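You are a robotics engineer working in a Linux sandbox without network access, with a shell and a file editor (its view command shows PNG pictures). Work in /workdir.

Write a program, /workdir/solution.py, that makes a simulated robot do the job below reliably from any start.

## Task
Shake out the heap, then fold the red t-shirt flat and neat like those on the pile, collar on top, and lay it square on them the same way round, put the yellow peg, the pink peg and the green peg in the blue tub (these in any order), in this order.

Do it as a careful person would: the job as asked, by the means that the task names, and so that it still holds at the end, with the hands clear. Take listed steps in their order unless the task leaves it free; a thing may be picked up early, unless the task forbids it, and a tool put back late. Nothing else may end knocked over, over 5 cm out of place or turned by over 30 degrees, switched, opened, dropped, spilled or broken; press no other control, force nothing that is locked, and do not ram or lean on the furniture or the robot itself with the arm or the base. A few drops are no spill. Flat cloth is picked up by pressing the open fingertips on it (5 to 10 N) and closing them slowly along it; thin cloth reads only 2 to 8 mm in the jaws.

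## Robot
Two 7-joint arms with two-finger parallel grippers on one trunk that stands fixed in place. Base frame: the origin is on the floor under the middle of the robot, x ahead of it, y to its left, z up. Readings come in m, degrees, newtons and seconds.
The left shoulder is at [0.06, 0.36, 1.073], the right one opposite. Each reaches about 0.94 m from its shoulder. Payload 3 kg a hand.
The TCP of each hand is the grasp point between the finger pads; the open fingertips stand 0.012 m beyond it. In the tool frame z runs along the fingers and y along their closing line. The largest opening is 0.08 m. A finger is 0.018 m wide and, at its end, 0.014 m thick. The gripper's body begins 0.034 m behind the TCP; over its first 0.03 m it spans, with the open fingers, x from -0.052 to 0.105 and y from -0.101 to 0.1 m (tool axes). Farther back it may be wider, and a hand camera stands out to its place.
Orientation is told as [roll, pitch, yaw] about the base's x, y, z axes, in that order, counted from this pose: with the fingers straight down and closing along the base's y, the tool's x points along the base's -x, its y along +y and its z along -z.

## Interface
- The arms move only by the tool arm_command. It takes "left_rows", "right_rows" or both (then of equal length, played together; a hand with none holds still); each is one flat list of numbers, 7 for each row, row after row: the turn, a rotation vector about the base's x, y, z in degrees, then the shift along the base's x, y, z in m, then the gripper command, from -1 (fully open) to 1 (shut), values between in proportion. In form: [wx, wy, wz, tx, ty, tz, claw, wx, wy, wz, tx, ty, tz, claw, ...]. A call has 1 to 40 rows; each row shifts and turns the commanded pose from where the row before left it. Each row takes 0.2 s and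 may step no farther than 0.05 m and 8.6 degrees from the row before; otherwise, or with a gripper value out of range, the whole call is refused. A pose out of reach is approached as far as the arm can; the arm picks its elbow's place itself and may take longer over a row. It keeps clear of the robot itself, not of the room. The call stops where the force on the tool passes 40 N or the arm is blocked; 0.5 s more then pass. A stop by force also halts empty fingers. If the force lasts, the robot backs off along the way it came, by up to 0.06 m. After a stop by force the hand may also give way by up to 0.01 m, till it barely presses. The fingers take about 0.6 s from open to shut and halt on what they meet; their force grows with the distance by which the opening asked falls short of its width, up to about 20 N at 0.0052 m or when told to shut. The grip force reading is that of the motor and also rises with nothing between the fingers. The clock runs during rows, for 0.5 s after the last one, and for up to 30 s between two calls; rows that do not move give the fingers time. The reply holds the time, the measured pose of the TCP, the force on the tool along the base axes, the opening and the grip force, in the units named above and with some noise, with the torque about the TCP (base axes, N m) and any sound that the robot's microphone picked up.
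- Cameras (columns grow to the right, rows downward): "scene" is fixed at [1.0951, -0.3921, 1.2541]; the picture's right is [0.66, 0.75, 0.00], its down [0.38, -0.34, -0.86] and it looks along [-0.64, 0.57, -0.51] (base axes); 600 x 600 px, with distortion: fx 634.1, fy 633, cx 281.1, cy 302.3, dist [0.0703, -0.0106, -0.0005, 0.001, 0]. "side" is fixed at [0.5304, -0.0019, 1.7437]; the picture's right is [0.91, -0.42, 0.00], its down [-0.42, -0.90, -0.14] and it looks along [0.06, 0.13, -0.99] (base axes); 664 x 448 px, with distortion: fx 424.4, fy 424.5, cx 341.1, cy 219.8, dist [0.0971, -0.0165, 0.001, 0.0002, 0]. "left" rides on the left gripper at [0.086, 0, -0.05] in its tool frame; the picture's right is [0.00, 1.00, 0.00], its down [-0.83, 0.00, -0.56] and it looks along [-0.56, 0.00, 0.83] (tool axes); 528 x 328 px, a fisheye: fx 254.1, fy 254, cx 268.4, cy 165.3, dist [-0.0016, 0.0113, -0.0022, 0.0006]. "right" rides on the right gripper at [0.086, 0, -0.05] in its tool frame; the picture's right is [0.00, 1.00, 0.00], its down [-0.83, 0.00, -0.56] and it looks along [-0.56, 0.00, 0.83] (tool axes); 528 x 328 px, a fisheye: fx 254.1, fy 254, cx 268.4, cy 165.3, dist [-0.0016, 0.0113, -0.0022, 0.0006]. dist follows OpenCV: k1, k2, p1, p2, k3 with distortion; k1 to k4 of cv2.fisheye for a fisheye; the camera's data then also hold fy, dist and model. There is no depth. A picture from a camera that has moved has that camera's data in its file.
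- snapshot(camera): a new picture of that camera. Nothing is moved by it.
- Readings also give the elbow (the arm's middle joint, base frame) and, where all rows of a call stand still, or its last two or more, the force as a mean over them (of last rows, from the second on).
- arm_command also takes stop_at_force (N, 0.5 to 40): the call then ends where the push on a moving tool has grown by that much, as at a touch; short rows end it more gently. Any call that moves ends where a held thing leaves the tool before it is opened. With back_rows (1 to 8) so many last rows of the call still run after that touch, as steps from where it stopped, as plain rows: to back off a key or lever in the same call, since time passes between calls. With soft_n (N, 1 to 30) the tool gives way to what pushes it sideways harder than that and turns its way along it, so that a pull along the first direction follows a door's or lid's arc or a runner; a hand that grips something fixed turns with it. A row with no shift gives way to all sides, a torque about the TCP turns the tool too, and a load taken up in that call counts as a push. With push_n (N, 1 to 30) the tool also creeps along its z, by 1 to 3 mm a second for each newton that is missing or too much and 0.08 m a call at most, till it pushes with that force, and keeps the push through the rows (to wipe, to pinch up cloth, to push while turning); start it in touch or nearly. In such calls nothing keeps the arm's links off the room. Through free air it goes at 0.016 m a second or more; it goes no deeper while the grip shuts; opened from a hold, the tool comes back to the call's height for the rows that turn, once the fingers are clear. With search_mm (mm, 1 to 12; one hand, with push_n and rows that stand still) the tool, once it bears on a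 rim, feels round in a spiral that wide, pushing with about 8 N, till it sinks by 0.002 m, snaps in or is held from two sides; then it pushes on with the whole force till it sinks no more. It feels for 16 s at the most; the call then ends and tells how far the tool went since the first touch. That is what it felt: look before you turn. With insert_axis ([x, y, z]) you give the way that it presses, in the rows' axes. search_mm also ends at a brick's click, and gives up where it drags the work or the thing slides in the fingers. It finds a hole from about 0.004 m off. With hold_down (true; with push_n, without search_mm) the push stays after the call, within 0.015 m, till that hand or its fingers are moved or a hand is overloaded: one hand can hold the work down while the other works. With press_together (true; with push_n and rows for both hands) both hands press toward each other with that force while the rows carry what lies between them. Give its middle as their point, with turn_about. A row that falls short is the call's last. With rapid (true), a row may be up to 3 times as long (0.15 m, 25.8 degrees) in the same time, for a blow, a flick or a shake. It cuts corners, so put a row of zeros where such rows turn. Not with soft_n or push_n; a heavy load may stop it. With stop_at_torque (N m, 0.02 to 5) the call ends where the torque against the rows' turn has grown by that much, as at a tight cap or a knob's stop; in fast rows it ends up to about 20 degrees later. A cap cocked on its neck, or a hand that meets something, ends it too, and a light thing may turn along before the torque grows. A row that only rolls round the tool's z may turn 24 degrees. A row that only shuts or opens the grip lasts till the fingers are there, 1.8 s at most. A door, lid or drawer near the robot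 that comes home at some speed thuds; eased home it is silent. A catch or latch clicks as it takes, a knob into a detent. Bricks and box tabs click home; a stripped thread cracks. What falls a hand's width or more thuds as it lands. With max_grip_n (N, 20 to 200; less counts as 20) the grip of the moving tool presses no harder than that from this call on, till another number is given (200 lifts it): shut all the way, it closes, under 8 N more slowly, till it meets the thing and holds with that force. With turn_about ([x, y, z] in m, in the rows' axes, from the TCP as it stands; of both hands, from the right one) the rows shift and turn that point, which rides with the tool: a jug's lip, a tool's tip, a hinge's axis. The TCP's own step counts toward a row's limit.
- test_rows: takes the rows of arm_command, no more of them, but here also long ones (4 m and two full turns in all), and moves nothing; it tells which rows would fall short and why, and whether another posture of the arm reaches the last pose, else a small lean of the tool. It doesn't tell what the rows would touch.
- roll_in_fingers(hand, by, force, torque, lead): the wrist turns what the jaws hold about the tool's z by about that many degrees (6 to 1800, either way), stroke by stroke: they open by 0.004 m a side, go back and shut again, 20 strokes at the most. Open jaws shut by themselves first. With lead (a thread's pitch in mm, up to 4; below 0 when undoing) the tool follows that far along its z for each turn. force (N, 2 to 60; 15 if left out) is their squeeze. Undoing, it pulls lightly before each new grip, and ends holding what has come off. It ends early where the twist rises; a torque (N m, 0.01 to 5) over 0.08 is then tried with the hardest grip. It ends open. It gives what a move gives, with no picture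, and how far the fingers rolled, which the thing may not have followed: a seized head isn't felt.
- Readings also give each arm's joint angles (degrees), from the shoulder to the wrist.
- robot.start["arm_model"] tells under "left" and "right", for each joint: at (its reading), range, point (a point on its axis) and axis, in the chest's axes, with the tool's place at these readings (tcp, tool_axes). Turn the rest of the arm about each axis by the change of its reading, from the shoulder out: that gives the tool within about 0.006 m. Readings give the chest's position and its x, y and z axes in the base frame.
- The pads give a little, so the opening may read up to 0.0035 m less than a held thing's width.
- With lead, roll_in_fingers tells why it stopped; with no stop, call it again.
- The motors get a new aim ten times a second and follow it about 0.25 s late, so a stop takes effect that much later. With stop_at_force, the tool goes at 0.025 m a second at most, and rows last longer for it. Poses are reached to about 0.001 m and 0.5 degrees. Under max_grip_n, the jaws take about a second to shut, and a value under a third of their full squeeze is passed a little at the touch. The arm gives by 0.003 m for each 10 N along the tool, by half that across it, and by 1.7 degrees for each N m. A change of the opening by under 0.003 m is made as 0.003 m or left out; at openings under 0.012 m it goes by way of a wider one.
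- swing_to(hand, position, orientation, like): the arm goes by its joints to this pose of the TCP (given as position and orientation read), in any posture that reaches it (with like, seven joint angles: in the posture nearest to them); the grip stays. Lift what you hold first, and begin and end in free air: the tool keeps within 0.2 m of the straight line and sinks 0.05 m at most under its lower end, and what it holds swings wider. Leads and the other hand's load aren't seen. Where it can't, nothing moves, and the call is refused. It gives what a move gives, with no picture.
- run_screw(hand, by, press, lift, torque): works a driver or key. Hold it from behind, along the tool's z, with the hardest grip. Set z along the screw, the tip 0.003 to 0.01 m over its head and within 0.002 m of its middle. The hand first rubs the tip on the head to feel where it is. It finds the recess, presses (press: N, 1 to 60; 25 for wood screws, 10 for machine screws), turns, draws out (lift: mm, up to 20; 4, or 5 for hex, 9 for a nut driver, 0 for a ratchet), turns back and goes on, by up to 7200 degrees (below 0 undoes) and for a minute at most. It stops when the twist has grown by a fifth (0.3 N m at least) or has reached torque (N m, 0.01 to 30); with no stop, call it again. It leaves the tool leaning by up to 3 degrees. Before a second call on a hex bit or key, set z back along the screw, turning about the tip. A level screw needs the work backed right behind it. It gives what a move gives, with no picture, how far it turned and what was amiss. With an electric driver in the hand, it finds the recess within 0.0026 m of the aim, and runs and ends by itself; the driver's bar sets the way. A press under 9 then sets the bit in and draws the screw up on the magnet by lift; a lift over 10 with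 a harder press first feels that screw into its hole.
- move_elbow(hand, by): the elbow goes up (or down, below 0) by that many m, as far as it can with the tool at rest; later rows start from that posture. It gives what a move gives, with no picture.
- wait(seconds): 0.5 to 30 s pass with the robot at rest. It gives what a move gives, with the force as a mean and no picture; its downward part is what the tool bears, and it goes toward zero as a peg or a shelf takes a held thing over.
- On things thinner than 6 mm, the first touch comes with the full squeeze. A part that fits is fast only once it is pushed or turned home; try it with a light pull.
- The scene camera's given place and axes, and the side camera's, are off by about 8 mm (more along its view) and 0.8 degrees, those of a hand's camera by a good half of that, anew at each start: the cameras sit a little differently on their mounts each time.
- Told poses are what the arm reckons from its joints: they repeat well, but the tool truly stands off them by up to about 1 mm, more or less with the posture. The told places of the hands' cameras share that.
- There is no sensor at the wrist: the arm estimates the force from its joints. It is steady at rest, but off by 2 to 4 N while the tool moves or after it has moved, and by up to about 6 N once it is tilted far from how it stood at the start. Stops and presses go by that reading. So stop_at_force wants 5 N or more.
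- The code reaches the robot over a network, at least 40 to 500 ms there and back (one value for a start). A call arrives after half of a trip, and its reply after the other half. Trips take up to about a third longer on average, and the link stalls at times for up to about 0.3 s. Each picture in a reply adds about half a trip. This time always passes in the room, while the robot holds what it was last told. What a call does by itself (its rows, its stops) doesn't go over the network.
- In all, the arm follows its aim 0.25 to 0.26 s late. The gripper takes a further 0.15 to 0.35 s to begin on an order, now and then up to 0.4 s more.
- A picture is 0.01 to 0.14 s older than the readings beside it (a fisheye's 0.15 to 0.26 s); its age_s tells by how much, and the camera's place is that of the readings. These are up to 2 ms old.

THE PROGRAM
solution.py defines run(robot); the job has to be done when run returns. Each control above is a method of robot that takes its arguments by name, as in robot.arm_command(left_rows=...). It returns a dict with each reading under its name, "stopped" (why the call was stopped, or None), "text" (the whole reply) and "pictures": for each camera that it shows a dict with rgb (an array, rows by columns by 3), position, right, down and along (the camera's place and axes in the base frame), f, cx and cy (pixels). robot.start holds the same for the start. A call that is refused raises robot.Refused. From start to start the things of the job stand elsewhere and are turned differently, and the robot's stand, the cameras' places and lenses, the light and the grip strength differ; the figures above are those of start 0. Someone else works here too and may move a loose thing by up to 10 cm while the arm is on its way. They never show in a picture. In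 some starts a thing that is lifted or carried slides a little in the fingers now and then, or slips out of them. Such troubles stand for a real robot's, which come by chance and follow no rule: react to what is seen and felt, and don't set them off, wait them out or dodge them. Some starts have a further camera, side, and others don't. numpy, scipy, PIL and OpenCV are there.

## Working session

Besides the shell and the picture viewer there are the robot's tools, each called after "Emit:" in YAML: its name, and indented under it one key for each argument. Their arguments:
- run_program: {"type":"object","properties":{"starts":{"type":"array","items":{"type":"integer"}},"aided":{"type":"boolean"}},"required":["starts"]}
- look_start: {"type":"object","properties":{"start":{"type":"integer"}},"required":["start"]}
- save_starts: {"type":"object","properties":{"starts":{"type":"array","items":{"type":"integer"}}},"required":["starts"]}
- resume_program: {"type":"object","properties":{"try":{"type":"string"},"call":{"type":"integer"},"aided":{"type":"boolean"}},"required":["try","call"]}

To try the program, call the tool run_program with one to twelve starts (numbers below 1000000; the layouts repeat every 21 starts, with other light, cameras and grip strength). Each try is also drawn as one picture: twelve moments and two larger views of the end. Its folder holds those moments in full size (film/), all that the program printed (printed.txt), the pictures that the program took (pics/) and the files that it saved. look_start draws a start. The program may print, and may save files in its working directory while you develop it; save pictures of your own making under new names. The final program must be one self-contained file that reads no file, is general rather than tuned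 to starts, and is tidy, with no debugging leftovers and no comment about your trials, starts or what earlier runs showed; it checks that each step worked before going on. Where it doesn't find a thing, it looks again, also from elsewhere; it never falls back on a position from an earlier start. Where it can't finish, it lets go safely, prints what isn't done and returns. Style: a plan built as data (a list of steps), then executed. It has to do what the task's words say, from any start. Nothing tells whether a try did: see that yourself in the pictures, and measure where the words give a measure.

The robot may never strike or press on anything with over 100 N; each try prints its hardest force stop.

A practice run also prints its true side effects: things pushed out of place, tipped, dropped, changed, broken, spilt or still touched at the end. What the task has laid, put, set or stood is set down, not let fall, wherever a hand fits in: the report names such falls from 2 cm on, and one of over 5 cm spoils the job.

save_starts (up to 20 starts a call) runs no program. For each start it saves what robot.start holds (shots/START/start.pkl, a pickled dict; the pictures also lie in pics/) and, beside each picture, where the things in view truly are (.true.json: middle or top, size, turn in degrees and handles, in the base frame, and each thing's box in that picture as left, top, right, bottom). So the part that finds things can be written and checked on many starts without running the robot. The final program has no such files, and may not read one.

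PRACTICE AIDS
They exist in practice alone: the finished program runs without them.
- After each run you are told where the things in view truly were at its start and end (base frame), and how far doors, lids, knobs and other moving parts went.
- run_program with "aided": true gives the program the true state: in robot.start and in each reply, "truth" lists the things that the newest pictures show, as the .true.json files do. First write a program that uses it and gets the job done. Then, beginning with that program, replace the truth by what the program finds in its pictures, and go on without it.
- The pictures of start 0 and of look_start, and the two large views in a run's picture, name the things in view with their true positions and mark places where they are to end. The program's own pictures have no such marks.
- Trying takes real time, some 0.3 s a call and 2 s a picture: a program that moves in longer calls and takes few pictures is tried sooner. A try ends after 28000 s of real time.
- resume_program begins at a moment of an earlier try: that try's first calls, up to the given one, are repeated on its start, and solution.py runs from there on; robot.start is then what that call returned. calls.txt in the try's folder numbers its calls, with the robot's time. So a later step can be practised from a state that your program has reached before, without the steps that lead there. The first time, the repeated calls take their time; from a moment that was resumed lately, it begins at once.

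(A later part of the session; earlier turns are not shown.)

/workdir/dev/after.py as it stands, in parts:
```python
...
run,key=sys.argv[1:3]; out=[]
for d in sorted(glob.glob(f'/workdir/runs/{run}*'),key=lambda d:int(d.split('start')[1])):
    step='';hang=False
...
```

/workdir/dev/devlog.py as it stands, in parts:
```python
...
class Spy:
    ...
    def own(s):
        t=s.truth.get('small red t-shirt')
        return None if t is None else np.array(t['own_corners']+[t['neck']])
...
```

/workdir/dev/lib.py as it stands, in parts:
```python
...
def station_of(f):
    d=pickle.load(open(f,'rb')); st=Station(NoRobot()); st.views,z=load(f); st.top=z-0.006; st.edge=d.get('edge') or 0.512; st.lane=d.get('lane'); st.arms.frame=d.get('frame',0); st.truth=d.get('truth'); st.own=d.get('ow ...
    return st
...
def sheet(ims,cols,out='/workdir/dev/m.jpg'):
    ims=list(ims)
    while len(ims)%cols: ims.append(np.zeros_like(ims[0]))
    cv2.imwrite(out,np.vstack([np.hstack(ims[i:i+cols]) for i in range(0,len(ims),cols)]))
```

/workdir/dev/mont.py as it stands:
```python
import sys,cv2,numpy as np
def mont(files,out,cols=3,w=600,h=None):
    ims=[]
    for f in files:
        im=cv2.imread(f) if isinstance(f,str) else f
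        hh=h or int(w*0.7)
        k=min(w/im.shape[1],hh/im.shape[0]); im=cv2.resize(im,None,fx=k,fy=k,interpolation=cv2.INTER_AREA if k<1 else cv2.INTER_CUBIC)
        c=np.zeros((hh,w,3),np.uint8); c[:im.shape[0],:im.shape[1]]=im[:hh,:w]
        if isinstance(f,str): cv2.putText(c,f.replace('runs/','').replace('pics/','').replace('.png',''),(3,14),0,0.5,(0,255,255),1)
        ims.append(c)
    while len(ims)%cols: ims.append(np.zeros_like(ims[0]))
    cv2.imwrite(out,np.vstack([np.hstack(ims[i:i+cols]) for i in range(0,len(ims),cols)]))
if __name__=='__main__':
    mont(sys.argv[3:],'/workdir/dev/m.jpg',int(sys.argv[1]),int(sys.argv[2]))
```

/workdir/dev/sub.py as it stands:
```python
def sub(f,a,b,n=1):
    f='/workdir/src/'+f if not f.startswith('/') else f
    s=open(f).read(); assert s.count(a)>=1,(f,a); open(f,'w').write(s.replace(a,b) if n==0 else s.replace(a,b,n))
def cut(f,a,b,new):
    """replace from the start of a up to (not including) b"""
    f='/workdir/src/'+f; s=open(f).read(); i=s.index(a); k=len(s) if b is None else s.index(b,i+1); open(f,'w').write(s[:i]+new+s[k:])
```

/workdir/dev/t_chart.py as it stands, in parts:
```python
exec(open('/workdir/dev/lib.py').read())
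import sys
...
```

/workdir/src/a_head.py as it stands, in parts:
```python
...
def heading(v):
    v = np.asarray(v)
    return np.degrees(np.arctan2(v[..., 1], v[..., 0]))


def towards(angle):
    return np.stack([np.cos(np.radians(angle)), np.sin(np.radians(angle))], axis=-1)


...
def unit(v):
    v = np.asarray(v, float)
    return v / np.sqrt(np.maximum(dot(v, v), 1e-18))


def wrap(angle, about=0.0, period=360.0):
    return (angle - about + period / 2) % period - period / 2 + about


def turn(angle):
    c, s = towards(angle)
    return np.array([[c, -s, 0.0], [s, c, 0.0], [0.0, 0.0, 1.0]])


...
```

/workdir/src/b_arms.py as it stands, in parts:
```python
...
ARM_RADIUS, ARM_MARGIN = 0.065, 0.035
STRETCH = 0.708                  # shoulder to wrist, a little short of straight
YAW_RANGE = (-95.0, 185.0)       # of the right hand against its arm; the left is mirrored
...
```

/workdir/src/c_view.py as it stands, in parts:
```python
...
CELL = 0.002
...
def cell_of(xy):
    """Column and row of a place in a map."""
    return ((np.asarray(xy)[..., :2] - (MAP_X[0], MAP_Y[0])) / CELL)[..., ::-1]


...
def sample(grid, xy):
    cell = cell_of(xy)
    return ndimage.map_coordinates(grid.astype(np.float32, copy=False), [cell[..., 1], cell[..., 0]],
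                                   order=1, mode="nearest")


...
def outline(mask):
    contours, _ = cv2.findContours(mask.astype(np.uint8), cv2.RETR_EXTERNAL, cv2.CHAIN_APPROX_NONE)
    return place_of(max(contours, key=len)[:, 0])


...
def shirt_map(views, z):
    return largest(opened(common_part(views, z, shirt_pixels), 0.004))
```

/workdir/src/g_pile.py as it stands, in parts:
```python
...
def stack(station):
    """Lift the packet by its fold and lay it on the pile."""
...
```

```bash
cd /workdir && for s in 2 11 19 5; do echo "== $s"; grep -B1 "'stop_at_force': 5" runs/031_start$s/log.txt | grep -v '^--' | sed -E 's/w=[0-9]+//; s/\{.*\}/S/; s/stopped in row/row/; s/: the force.*//; s/ +/ /g' | cut -c1-190; done
```

```text
== 2
 #36 t=90.8 L[0.636 0.083 1.194][ 11 -5 -91]F[-2.4 1.3 0.6] 3.6mm 36.8N R[ 0.639 -0.337 1.201][-13 0 90]F[-0.1 0.2 -2.1] 4.2mm 37.5N 
 #37 t=93.8 S L[0.637 0.129 1.194][ 11 -5 -91]F[-2. -1.3 -1.4] 3.6mm 37.2N R[ 0.639 -0.384 1.2 ][-13 0 90]F[ 0.1 2.5 -1.4] 4.2mm 36.4N row 12 (right hand)
 #48 t=119.6 L[0.64 0.083 1.199][ 11 -6 -90]F[-1.2 0.4 -1.9] 3.6mm 36.7N R[ 0.639 -0.339 1.196][-12 -4 75]F[ 0.3 -0.7 -2. ] 3.2mm 37.1N 
 #49 t=122.5 S L[0.639 0.127 1.2 ][ 12 -5 -90]F[-1.9 -1.5 -0.5] 3.6mm 37.1N R[ 0.638 -0.384 1.198][-12 -4 75]F[-0.3 2.3 -1.3] 3.2mm 37.2N row 11 (right hand)
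 #60 t=147.8 L[ 0.637 -0.001 1.255][ 15 -4 -106]F[-2.8 1.3 -0.1] 2.8mm 36.7N R[ 0.639 -0.253 1.261][-14 -7 75]F[-0.6 0.2 -2.7] 3.2mm 36.8N 
 #61 t=150.2 S L[0.637 0.033 1.255][ 15 -4 -106]F[-1.3 -1.5 -1.9] 2.8mm 37.0N R[ 0.64 -0.287 1.26 ][-14 -7 75]F[-0.2 2.4 -0.7] 3.2mm 37.1N row 9 (right hand)
 #106 t=243.5 L[0.639 0.063 1.2 ][ 12 -6 -91]F[-1.7 1.8 -1.6] 3.4mm 37.5N R[ 0.639 -0.316 1.2 ][-13 -1 90]F[ 0.7 -0.5 -1.1] 4.6mm 37.0N 
 #107 t=247.5 S L[0.638 0.13 1.201][ 12 -6 -91]F[-3.5 -2.6 -3.1] 3.4mm 36.5N R[ 0.639 -0.384 1.2 ][-13 -1 90]F[ 0.2 2.8 -1.8] 4.6mm 37.2N row 16 (left hand)
== 11
 #36 t=90.8 L[0.64 0.069 1.198][ 11 -6 -91]F[ 2. -0.4 0.8] 4.6mm 35.2N R[ 0.64 -0.291 1.201][-13 -2 90]F[-0.3 0.9 -1.1] 4.0mm 34.8N 
 #37 t=94.3 S L[0.639 0.121 1.197][ 12 -6 -91]F[ 2.6 -2.5 1.3] 4.6mm 35.2N R[ 0.64 -0.344 1.2 ][-13 -2 90]F[0.7 4.2 0.3] 4.0mm 34.5N row 13 (right hand)
 #48 t=126.7 L[0.641 0.086 1.201][ 12 -6 -91]F[-0.2 0.6 0. ] 4.6mm 35.1N R[ 0.638 -0.31 1.198][-13 -1 90]F[-0.1 1.1 -0.8] 4.4mm 9.1N 
 #49 t=130.5 S L[0.641 0.149 1.2 ][ 12 -5 -91]F[ 1.1 -3.1 1. ] 4.6mm 34.6N R[ 0.638 -0.372 1.198][-13 -1 90]F[-1.2 3.1 0.2] 4.4mm 9.1N row 15 (right hand)
 #60 t=162.8 L[0.641 0.023 1.197][ 11 -6 -90]F[ 0.3 -1. 0.6] 4.4mm 8.2N R[ 0.639 -0.245 1.201][-13 -3 90]F[-0.3 1.1 0. ] 4.4mm 8.6N 
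 #61 t=166.4 S L[0.641 0.079 1.197][ 11 -6 -91]F[-1. -4.4 -0.2] 4.4mm 7.9N R[ 0.639 -0.303 1.2 ][-13 -3 90]F[0.4 5.6 0.1] 4.4mm 8.6N row 14 (right hand)
 #72 t=196.9 L[0.641 0.041 1.201][ 11 -6 -91]F[ 0.3 -1.4 0.9] 4.4mm 8.3N R[ 0.639 -0.265 1.198][-13 -2 89]F[0.1 0.7 0.8] 4.7mm 34.8N 
 #73 t=201.0 S L[0.641 0.109 1.201][ 11 -6 -91]F[ 1.5 -3.4 0.2] 4.2mm 8.2N R[ 0.639 -0.332 1.198][-13 -2 90]F[-1.2 3.8 -0.8] 4.7mm 34.4N row 16 (right hand)
 #113 t=303.9 L[0.64 0.063 1.197][ 11 -6 -91]F[ 1.1 -0.9 -1. ] 4.2mm 35.1N R[ 0.64 -0.28 1.201][-12 -2 90]F[-1. 1.3 -1.2] 6.3mm 26.8N 
 #114 t=307.5 S L[0.64 0.12 1.196][ 11 -6 -91]F[ 0.7 -5.4 -0.7] 4.2mm 35.5N R[ 0.639 -0.337 1.2 ][-13 -1 90]F[ 0.2 4. -0.4] 6.3mm 26.5N row 14 (right hand)
 #161 t=433.1 L[0.64 0.083 1.196][ 11 -5 -90]F[0.3 0.1 1.1] 4.0mm 35.6N R[ 0.64 -0.292 1.201][-13 -2 90]F[0.5 0.5 0. ] 4.2mm 10.9N 
 #162 t=437.4 S L[0.639 0.156 1.196][ 12 -5 -90]F[ 0.6 -2.1 0.5] 4.0mm 34.7N R[ 0.64 -0.365 1.2 ][-13 -2 90]F[ 0.1 4.1 -0.6] 4.2mm 10.7N row 17 (right hand)
 #178 t=480.8 L[0.64 0.043 1.257][ 16 -3 -106]F[1.3 1.8 0.5] 1.9mm 35.1N R[ 0.639 -0.252 1.261][ 13 -9 -46]F[-0.6 0.2 -0.5] 4.6mm 35.2N 
 #179 t=483.1 S L[0.639 0.068 1.256][ 16 -4 -106]F[ 0. -1.6 -0.5] 1.9mm 34.4N R[ 0.64 -0.278 1.26 ][ 14 -9 -46]F[0.1 1.5 0.6] 4.6mm 34.8N row 7 (left hand)
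== 19
 #37 t=96.3 L[0.634 0.15 1.198][ 12 -5 -90]F[-0.9 -1.7 -0.2] 4.6mm 35.0N R[ 0.639 -0.153 1.201][-12 -4 91]F[0.5 0.1 1.2] 3.8mm 35.1N 
 #38 t=99.5 S L[0.632 0.198 1.197][ 12 -5 -90]F[ 0. -3.5 -1.5] 4.6mm 35.4N R[ 0.641 -0.202 1.201][-12 -4 91]F[-0.2 2.9 0.1] 3.8mm 34.9N row 12 (right hand)
 #50 t=127.4 L[0.635 0.193 1.2 ][ 12 -4 -89]F[-0.5 -0.7 -0.8] 4.6mm 35.4N R[ 0.64 -0.197 1.2 ][-12 -4 91]F[0.2 1. 0.6] 3.0mm 7.0N 
 #51 t=131.4 S L[0.634 0.259 1.2 ][ 12 -4 -90]F[-0.2 -3.8 -0.3] 4.6mm 35.4N R[ 0.642 -0.263 1.2 ][-12 -4 91]F[0.6 3. 0.6] 3.0mm 7.0N row 15 (left hand)
 #62 t=162.8 L[0.633 0.154 1.256][ 16 -1 -104]F[-0.3 -1.1 0.1] 2.6mm 13.1N R[ 0.639 -0.157 1.26 ][-15 -5 91]F[1.3 1. 0.8] 3.0mm 7.1N 
 #63 t=166.1 S L[0.632 0.204 1.256][ 16 -1 -104]F[ 0.5 -5. -1.7] 2.6mm 12.8N R[ 0.64 -0.207 1.26 ][-15 -5 91]F[0.2 3.3 0.8] 3.0mm 7.0N row 12 (right hand)
 #107 t=272.0 L[0.634 0.204 1.2 ][ 12 -3 -90]F[-0.5 -1.5 -1.2] 3.4mm 35.2N R[ 0.639 -0.204 1.198][-12 -3 91]F[0.3 1.7 1.1] 3.8mm 35.5N 
 #108 t=275.4 S L[0.633 0.253 1.201][ 12 -4 -90]F[ 1.9 -4.3 -1. ] 3.4mm 34.8N R[ 0.64 -0.254 1.197][-12 -3 91]F[0.5 4.9 1.6] 3.8mm 35.3N row 13 (left hand)
 #119 t=303.4 L[0.634 0.115 1.255][ 15 -2 -104]F[ 0.3 -1. -0.6] 3.0mm 35.0N R[ 0.638 -0.116 1.26 ][-15 -6 92]F[0.3 0.7 0.3] 3.8mm 35.2N 
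 #120 t=306.4 S L[0.632 0.152 1.256][ 16 -2 -105]F[-0.7 -4.2 -0.4] 3.0mm 35.1N R[ 0.639 -0.154 1.26 ][-15 -6 92]F[-0.3 4.6 1.8] 3.8mm 35.5N row 10 (right hand)
 #164 t=411.0 L[0.634 0.171 1.197][ 12 -4 -90]F[-0.3 -0.7 -1.5] 4.2mm 10.4N R[ 0.64 -0.177 1.201][-12 -4 91]F[ 1.8 0.8 -0.3] 6.4mm 19.2N 
 #165 t=414.7 S L[0.632 0.23 1.196][ 12 -4 -90]F[ 0.3 -4.4 0. ] 4.2mm 9.8N R[ 0.641 -0.235 1.2 ][-12 -4 91]F[0.3 3.3 1.7] 6.4mm 19.1N row 14 (right hand)
 #176 t=442.6 L[0.635 0.16 1.201][ 12 -5 -90]F[-1.1 -0.7 -0.3] 4.2mm 9.9N R[ 0.639 -0.166 1.198][-12 -3 91]F[ 0.1 1.2 -0.1] 4.2mm 35.1N 
 #177 t=445.8 S L[0.634 0.207 1.2 ][ 12 -5 -90]F[-0.9 -5.1 -0.5] 4.2mm 10.0N R[ 0.64 -0.212 1.196][-12 -4 91]F[1.4 3.8 1.9] 4.2mm 35.2N row 12 (left hand)
 #188 t=476.8 L[0.633 0.185 1.197][ 12 -4 -89]F[-0.1 -1.2 -0.6] 3.7mm 5.9N R[ 0.64 -0.189 1.2 ][-12 -3 91]F[1.2 0.4 0.8] 4.2mm 35.4N 
 #189 t=481.9 S L[0.632 0.277 1.196][ 12 -4 -89]F[-0.2 -4.4 -0.9] 3.7mm 6.9N R[ 0.641 -0.281 1.199][-12 -4 91]F[0.4 3.7 1. ] 4.2mm 34.9N row 21 (right hand)
 #200 t=514.7 L[0.635 0.16 1.261][ 15 -5 -90]F[-0.8 -0.2 -1.1] 3.7mm 6.3N R[ 0.637 -0.164 1.258][-16 0 106]F[1. 0.7 0.7] 3.8mm 11.6N 
 #201 t=517.6 S L[0.635 0.2 1.261][ 15 -6 -90]F[-0.9 -4.3 -0.5] 3.7mm 6.8N R[ 0.639 -0.205 1.258][-16 -1 106]F[0.9 3.4 0.6] 3.8mm 11.6N row 10 (left hand)
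== 5
 #36 t=95.0 L[0.64 0.196 1.197][ 12 -3 -90]F[ 0.8 -0.4 0. ] 4.1mm 30.0N R[ 0.641 -0.21 1.2 ][-12 -3 90]F[-1.6 0.3 -0.8] 4.0mm 29.8N 
 #37 t=98.6 S L[0.641 0.252 1.197][ 12 -4 -90]F[ 1.5 -2. 0.4] 4.1mm 29.8N R[ 0.641 -0.266 1.2 ][-12 -4 90]F[-0.8 2.9 0.4] 4.0mm 29.9N row 14 (right hand)
 #53 t=146.1 L[0.64 0.156 1.256][ 16 -1 -105]F[ 0.6 -1. -1.2] 3.3mm 4.8N R[ 0.64 -0.168 1.26 ][ 16 -3 -60]F[-0.1 -0.9 1. ] 4.4mm 29.5N 
 #54 t=148.3 S L[0.639 0.179 1.256][ 16 -1 -105]F[ 1.2 -3. 1.5] 3.2mm 4.7N R[ 0.641 -0.193 1.26 ][ 16 -3 -61]F[-0.5 2.4 -1. ] 4.4mm 30.3N row 7 (right hand)
 #87 t=223.0 L[0.641 0.157 1.257][ 14 -9 -76]F[1.7 0.2 0.8] 3.7mm 10.9N R[ 0.642 -0.17 1.259][ 16 0 -73]F[ 1.3 0.5 -0.7] 2.5mm 30.6N 
 #88 t=225.0 S L[0.64 0.176 1.257][ 14 -9 -76]F[ 1.2 -1.2 -0.3] 3.7mm 10.8N R[ 0.642 -0.189 1.259][ 16 0 -73]F[-1.7 1.2 0.8] 2.5mm 29.9N row 6 (right hand)
 #100 t=261.3 L[0.64 0.17 1.208][ 12 -4 -91]F[ 0.5 -0.2 0.4] 3.5mm 30.0N R[ 0.641 -0.185 1.207][-13 -3 90]F[-0.5 0.7 -0.1] 1.8mm 29.8N 
 #101 t=264.1 S L[0.64 0.208 1.208][ 12 -4 -91]F[ 1.1 -2.3 0.4] 3.5mm 30.3N R[ 0.641 -0.222 1.208][-13 -4 91]F[ 0.3 2.6 -0.3] 1.8mm 29.8N row 10 (right hand)
```

```bash
cd /workdir && ls runs/031_start5/film; python3 dev/mont.py 3 600 runs/031_start5/v10_look.jpg runs/031_start5/v11_look.jpg runs/031_start5/v12*.jpg $(ls runs/031_start5/film/* | tail -4 | head -3); sed -n '/t=244.4/,$p' runs/031_start5/log.txt | cut -c1-200
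```

```text
00_0s.png
01_25s.png
02_46s.png
03_64s.png
04_86s.png
05_107s.png
06_124s.png
07_151s.png
08_179s.png
09_219s.png
10_264s.png
11_291s.png
  #94 t=244.4 w=1302  L[0.681 0.194 1.169][  0   0 -90]F[ 0.5 -0.9  0.1] 79.8mm 0.0N R[ 0.68  -0.206  1.171][ 0  0 90]F[ 1.2  0.4 -1.4] 80.0mm 0.0N  
DUMP v10_look call 96 area 0.1218
STEP fold its sides under 244.4
FLAT [  0.769   0.203 270.172] -1 0.8688524590163934 0.003036 [-0.008 -0.001]
FLAT [  0.769   0.203 270.172] -1 0.8688524590163934 0.003036 [-0.008 -0.001]
  #97 t=249.8 w=1332  L[0.682 0.168 0.765][  0  10 -90]F[0.4 0.7 1. ] 44.7mm 0.1N R[ 0.683 -0.201  0.765][-14  30  86]F[0.3 0.4 2.2] 44.9mm 0.0N  
  #98 t=251.3 w=1359 {'stop_at_force': 6} L[0.682 0.168 0.762][  0  10 -90]F[-1.4 -0.8  0.1] 44.7mm 0.0N R[ 0.683 -0.201  0.765][-14  30  87]F[-2.1  1.   1.1] 45.0mm 0.1N stopped in row 3 (right hand)
  #99 t=258.0 w=1418 {'push_n': 7} L[0.683 0.17  0.757][  0  10 -90]F[-1.1 -1.4  6.8] 5.5mm 3.4N R[ 0.685 -0.205  0.76 ][-14  29  86]F[0.  1.6 7.5] 1.8mm 30.3N  
  #100 t=261.3 w=1439  L[0.64  0.17  1.208][ 12  -4 -91]F[ 0.5 -0.2  0.4] 3.5mm 30.0N R[ 0.641 -0.185  1.207][-13  -3  90]F[-0.5  0.7 -0.1] 1.8mm 29.8N  
  #101 t=264.1 w=1454 {'stop_at_force': 5} L[0.64  0.208 1.208][ 12  -4 -91]F[ 1.1 -2.3  0.4] 3.5mm 30.3N R[ 0.641 -0.222  1.208][-13  -4  91]F[ 0.3  2.6 -0.3] 1.8mm 29.8N stopped in row 10 (right han
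  #102 t=265.2 w=1459  L[0.641 0.202 1.21 ][ 13  -4 -90]F[ 1.  -1.1  0.7] 3.5mm 30.0N R[ 0.642 -0.217  1.21 ][-13  -4  90]F[ 0.9 -0.9 -1.1] 1.8mm 29.3N  
  #103 t=267.2 w=1470 {'rapid': True} L[0.641 0.203 1.21 ][ 13  -4 -90]F[ 0.4 -1.6  1. ] 3.5mm 30.3N R[ 0.641 -0.217  1.21 ][-13  -3  90]F[0.3 2.3 1.2] 1.8mm 30.3N  
HANG 0.41869999999999996 [[ 0.645 -0.193  1.12 ]
 [ 0.644 -0.13   0.968]
 [ 0.666  0.115  0.906]
 [ 0.608  0.121  1.057]
 [ 0.643  0.216  1.139]]
  #104 t=274.5 w=1513  L[0.718 0.211 0.772][   0    0 -115]F[ 0.4 -1.3  1.4] 3.5mm 29.8N R[ 0.541 -0.168  0.771][ 0  0 65]F[0.3 1.3 0.1] 1.8mm 30.5N  
  #105 t=276.0 w=1523  L[0.718 0.211 0.771][   0    0 -115]F[ 0.1 -0.3  1.6] 39.5mm 0.0N R[ 0.541 -0.168  0.771][ 0  0 65]F[-0.7  1.9  0. ] 39.8mm 0.1N  
  #106 t=277.8 w=1527  L[0.718 0.211 0.871][   0    0 -115]F[ 0.3 -1.1 -0.2] 39.5mm 0.0N R[ 0.54  -0.168  0.872][ 0  0 65]F[-0.7  0.1 -1.1] 39.8mm 0.0N  
  #107 t=280.4 w=1529  L[0.68  0.193 1.171][  0   0 -90]F[0.5 0.2 1.3] 79.5mm 0.2N R[ 0.681 -0.207  1.17 ][ 0  0 90]F[ 0.5 -0.1 -0.1] 79.8mm 0.0N  
DUMP v11_look call 109 area 0.0728
STEP fold it in half 280.4
SETBACK fold it in half the shirt does not lie as this step needs
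  #110 t=283.1 w=1534  L[0.68  0.192 1.171][  0   0 -90]F[0.5 0.1 1.2] 79.5mm 0.0N  
  #111 t=284.1 w=1534  L[0.68  0.192 1.171][  0   0 -90]F[0.3 0.3 1.3] 79.5mm 0.0N  
  #112 t=286.3 w=1536  L[0.551 0.354 1.12 ][  0   0 -60]F[ 1.2 -0.7  0.4] 79.5mm 0.1N  
  #113 t=287.3 w=1536  R[ 0.681 -0.207  1.17 ][ 0  0 90]F[-1.3  2.3  0.6] 79.8mm 0.0N  
  #114 t=288.4 w=1537  R[ 0.681 -0.207  1.17 ][ 0  0 90]F[-1.4  2.3  0.7] 79.8mm 0.1N  
  #115 t=290.5 w=1538  R[ 0.551 -0.367  1.12 ][ 0  0 60]F[0.5 1.2 1. ] 79.8mm 0.1N  
```

View /workdir/dev/m.jpg

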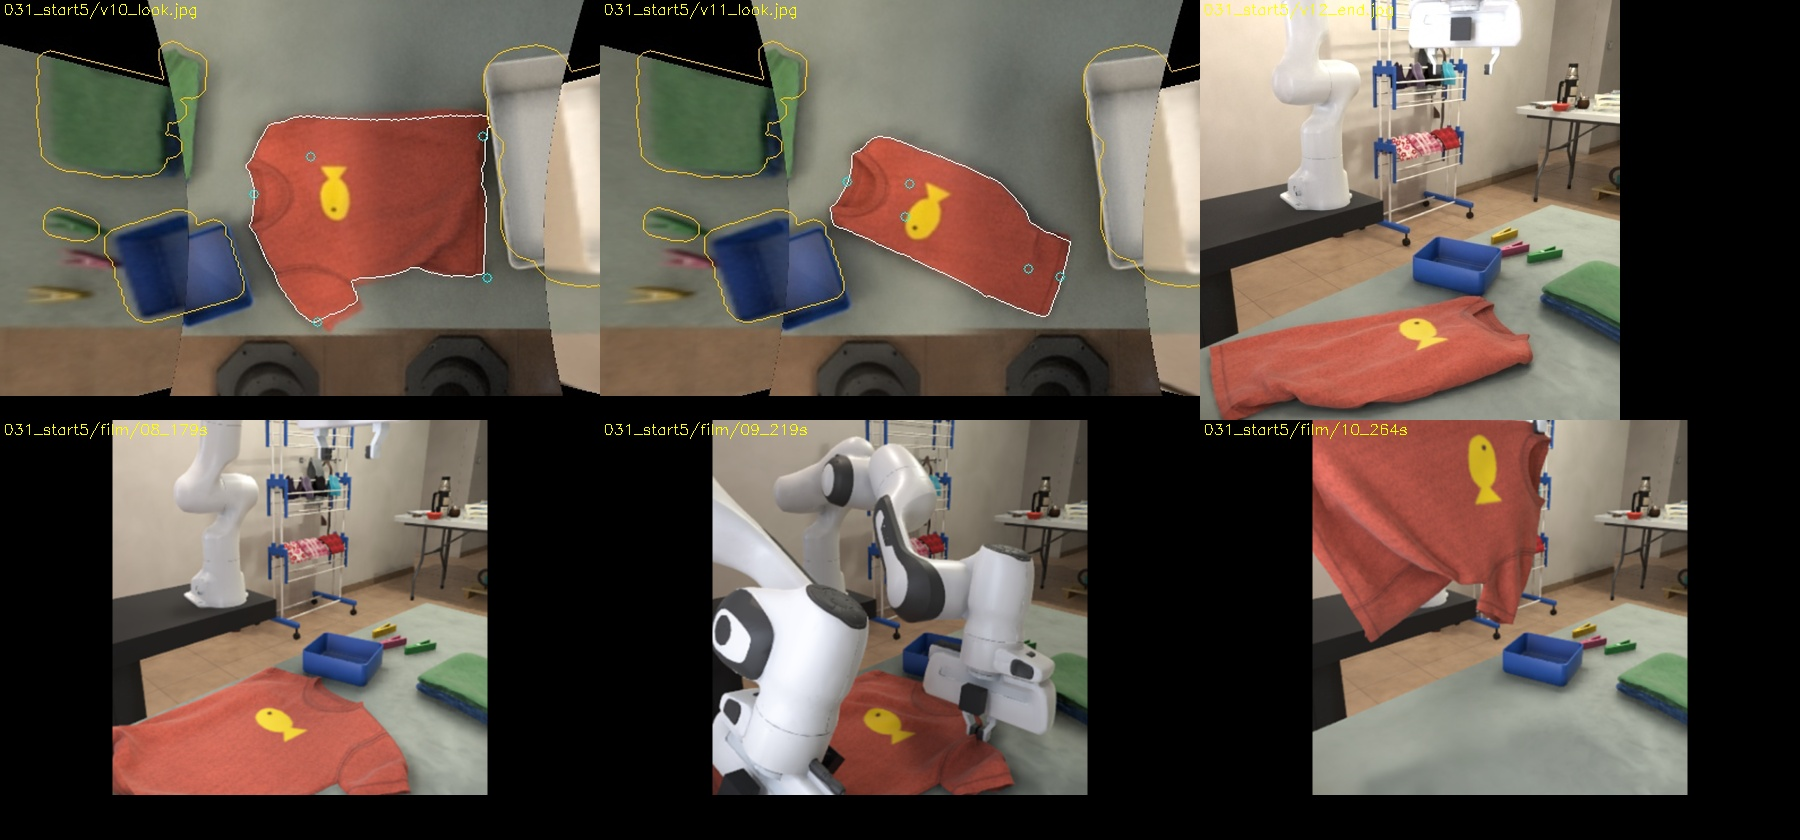

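```bash
cd /workdir && cp -r src old/src_031 && cat > src/d_pattern.py <<'E'

# ------------------------------------------------------------ shirt's pattern

LENGTH, HALF_WIDTH = 0.42, 0.156
# The corners of one half of the flat shirt: (down from the collar, out from the middle).
CORNERS = ((0.016, 0.025), (0.0, 0.05), (0.043, 0.145), (0.111, 0.251), (0.189, 0.203), (0.184, 0.163), (LENGTH, HALF_WIDTH))
# Stretches of that outline: (down from, down to, out from, out to).
PARTS = {"shoulder": (0.0, 0.05, -0.07, 0.15), "sleeve": (0.0, 0.2, 0.04, 0.26), "hem": (0.31, LENGTH, 0.02, 0.17)}


def pattern_outline(step=0.012):
    """Points round the flat shirt, and the outward normal at each."""
    half = np.array(CORNERS)
    corners = np.vstack([half, half[::-1] * (1, -1)])
    points, normals = [], []
    for a, b in zip(corners, np.roll(corners, -1, axis=0)):
        count = max(2, int(round(np.linalg.norm(b - a) / step)))
        points += [a + (b - a) * (k + 0.5) / count for k in range(count)]
        normals += [unit((a[1] - b[1], b[0] - a[0]))] * count
    return np.array(points), np.array(normals)


PATTERN, PATTERN_NORMALS = pattern_outline()


def signed_distance(mask):
    inside, outside = (cv2.distanceTransform(m.astype(np.uint8), cv2.DIST_L2, 5) for m in (mask, ~mask))
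    return (outside - inside) * CELL


class Lie:
    """The pattern with its collar at origin and its hem to the heading down, laid over the cloth's outline."""

    def __init__(self, distance, origin, down):
        self.distance, self.origin, self.down = distance, np.asarray(origin), down

    @classmethod
    def of(cls, mask, about=0, within=180):
        """The lie, with down near a heading, in which most of the two outlines agree."""
        distance, whole = signed_distance(mask), np.ones(len(PATTERN), bool)
        lies = [cls(distance, *guess).fitted(whole) for guess in cls.guesses(mask, range(about - within, about + within, 4))]
        return max(lies, key=lambda lie: lie.agreement(whole))

    @staticmethod
    def guesses(mask, headings, count=6, bin_size=0.006):
        """The origins and headings for which most pairs of outline points vote."""
        edge = outline(mask)[::2]
        facing = heading(np.roll(edge, -2, axis=0) - np.roll(edge, 2, axis=0))
        facing += 90 if sample(mask, edge + 0.005 * towards(facing + 90)).mean() < 0.5 else -90
        found = []
        for down in headings:
            i, k = np.nonzero(np.abs(wrap(facing[:, None] - heading(PATTERN_NORMALS) - down)) < 14)
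            cells = np.round((edge[i] - PATTERN[k] @ turn(down)[:2, :2].T) / bin_size).astype(int)
            low = cells.min(axis=0)
            votes = np.zeros(np.ptp(cells, axis=0) + 1, np.float32)
            np.add.at(votes, tuple((cells - low).T), 1)
            votes = cv2.blur(votes, (3, 3))
            found.append((votes.max(), (np.unravel_index(votes.argmax(), votes.shape) + low) * bin_size, down))
        guesses = []
        for _, origin, down in sorted(found, key=lambda f: -f[0]):
            if all(abs(wrap(down - other)) > 10 for _, other in guesses):
                guesses.append((origin, down))
        return guesses[:count]

    def place(self, down, out):
        return self.origin + np.stack([down, out], axis=-1) @ turn(self.down)[:2, :2].T

    def agreement(self, chosen, tolerance=0.008):
        """The share of the chosen points of the pattern that lie on the cloth's outline."""
        inner, outer = (sample(self.distance, self.place(*(PATTERN[chosen] + step * PATTERN_NORMALS[chosen]).T))
                        for step in (-0.005, 0.005))
        return np.mean(np.exp(-((inner + outer) / 2 / tolerance) ** 2) * np.clip((outer - inner) / 0.008, 0, 1))

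    def fitted(self, chosen, step=0.008):
        pivot = PATTERN[chosen].mean(axis=0)
        there = self.place(*pivot)

        def moved(by):
            return Lie(self.distance, there + by[:2] - turn(self.down + by[2])[:2, :2] @ pivot, self.down + by[2])

        simplex = np.vstack([np.zeros(3), np.diag([step, step, 3.0])])
        return moved(optimize.minimize(lambda by: -moved(by).agreement(chosen) + 100 * by[:2] @ by[:2], np.zeros(3),
                                       method="Nelder-Mead", options={"initial_simplex": simplex, "maxfev": 120}).x)

    def part(self, name, side):
        """The lie of one part of the shirt on this side of its middle, or None if that part is not smooth."""
        top, bottom, inner, outer = PARTS[name]
        down, out = PATTERN[:, 0], PATTERN[:, 1] * side
        chosen = (down > top - 1e-6) & (down < bottom + 1e-6) & (out > inner) & (out < outer)
        lie = max((self.fitted(chosen, step) for step in (0.015, -0.015)), key=lambda lie: lie.agreement(chosen))
        note('  PART', name, side, round(lie.agreement(chosen), 2), lie.origin, round(lie.down), 'of', self.origin, round(self.down))  #dev
        return lie if lie.agreement(chosen) > 0.65 and abs(lie.down - self.down) < 20 else None

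E
cat > dev/t_parts.py <<'E'
exec(open('/workdir/dev/lib.py').read())
import sys
msgs=[]
def note(*a): msgs.append(a)
run,key=sys.argv[1:3]; about,within=int(sys.argv[3]),int(sys.argv[4]); names=sys.argv[5].split(',')
fs=[]
for d in sorted(glob.glob(f'/workdir/runs/{run}*'),key=lambda d:int(d.split('start')[1])):
    step='';hang=False
    for l in open(d+'/log.txt'):
        if l.startswith('STEP'): step=l
        if l.startswith('HANG'): hang=key in step
        if l.startswith('DUMP') and hang: fs.append(d+'/'+l.split()[1]+'.pkl'); hang=False
ims=[]
for f in fs:
    st=station_of(f); st.shirt=shirt_map(st.views,st.top+0.006); msgs.clear()
    lie=Lie.of(st.shirt,about,within); im=top(st.views,st.top+0.006); txt=[]
    for p in lie.place(*PATTERN.T): cv2.circle(im,tuple(int(x) for x in cell_of(p)),1,(255,255,255),-1)
    for n in names:
        for s in (1,-1):
            q=lie.part(n,s); txt.append(f"{n[:2]}{s:+d}:{msgs[-1][3]:.2f}")
            if q is not None:
                t,b,i,o=PARTS[n]; P=PATTERN[(PATTERN[:,0]>t-1e-6)&(PATTERN[:,0]<b+1e-6)&(PATTERN[:,1]*s>i)&(PATTERN[:,1]*s<o)]
                for p in q.place(*P.T): cv2.circle(im,tuple(int(x) for x in cell_of(p)),2,(0,255,0),-1)
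                if n=='shoulder': txt[-1]+=f"({(st.own[4][:2]-q.origin)@towards(q.down+90)*1000:.0f})"
    c=int(cell_of((0,np.mean(st.lane)))[0]); im=np.ascontiguousarray(im[80:350,c-150:c+150][::-1,::-1])
    cv2.putText(im,f.split('start')[1][:6]+f' {lie.down:.0f}',(2,12),0,0.45,(0,255,255),1); cv2.putText(im,' '.join(txt),(2,264),0,0.36,(0,255,255),1)
    ims.append(im)
k=float(sys.argv[7]) if len(sys.argv)>7 else 1
sheet([cv2.resize(i,None,fx=k,fy=k) for i in ims],int(sys.argv[6]))
E
time python3 dev/t_parts.py 031 spread -90 36 shoulder,hem 5 1.25
```

```text
real	0m10.324s
user	0m9.815s
sys	0m0.758s
```

View /workdir/dev/m.jpg

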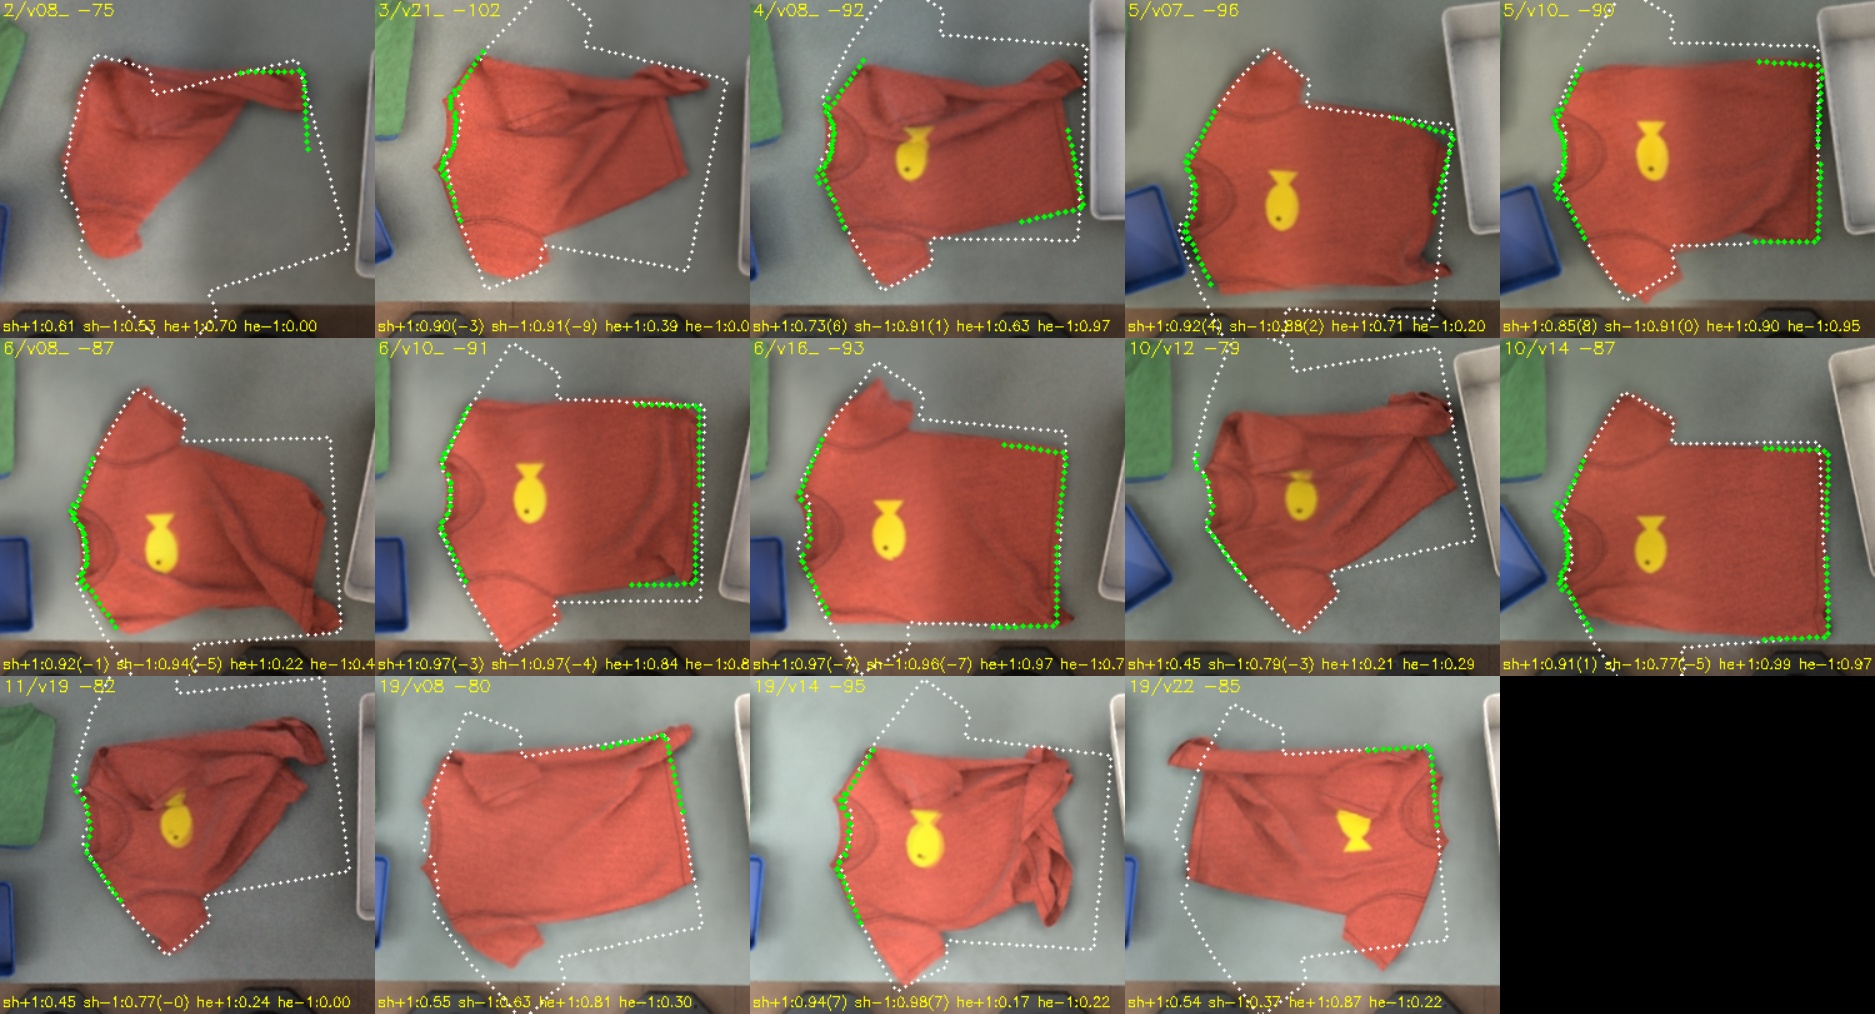

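```bash
cd /workdir && python3 - <<'E'
exec(open('dev/sub.py').read())
cut('d_pattern.py','    def fitted(self','    def part(self','''    def fitted(self, chosen, shift=(0.0, 0.0)):
        """The lie near this one in which the chosen points agree best; the search begins so far off."""
        pivot = PATTERN[chosen].mean(axis=0)
        there = self.place(*pivot)

        def moved(by):
            return Lie(self.distance, there + by[:2] - turn(self.down + by[2])[:2, :2] @ pivot, self.down + by[2])

        simplex = np.append(shift, 0.0) + np.vstack([np.zeros(3), np.diag([0.01, 0.01, 4.0])])
        return moved(optimize.minimize(lambda by: 60 * by[:2] @ by[:2] - moved(by).agreement(chosen), simplex[0],
                                       method="Nelder-Mead", options={"initial_simplex": simplex, "maxfev": 100}).x)

''')
sub('d_pattern.py','''max((self.fitted(chosen, step) for step in (0.015, -0.015)), key=lambda lie: lie.agreement(chosen))''',
'''max((self.fitted(chosen, shift) for shift in ((0, 0), (0.025, 0), (-0.025, 0), (0, 0.025), (0, -0.025))),
                  key=lambda lie: lie.agreement(chosen))''')
E
time python3 dev/t_parts.py 031 shake 180 32 hem 9 0.72
```

```text
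real	0m29.562s
user	0m28.642s
sys	0m1.766s
```

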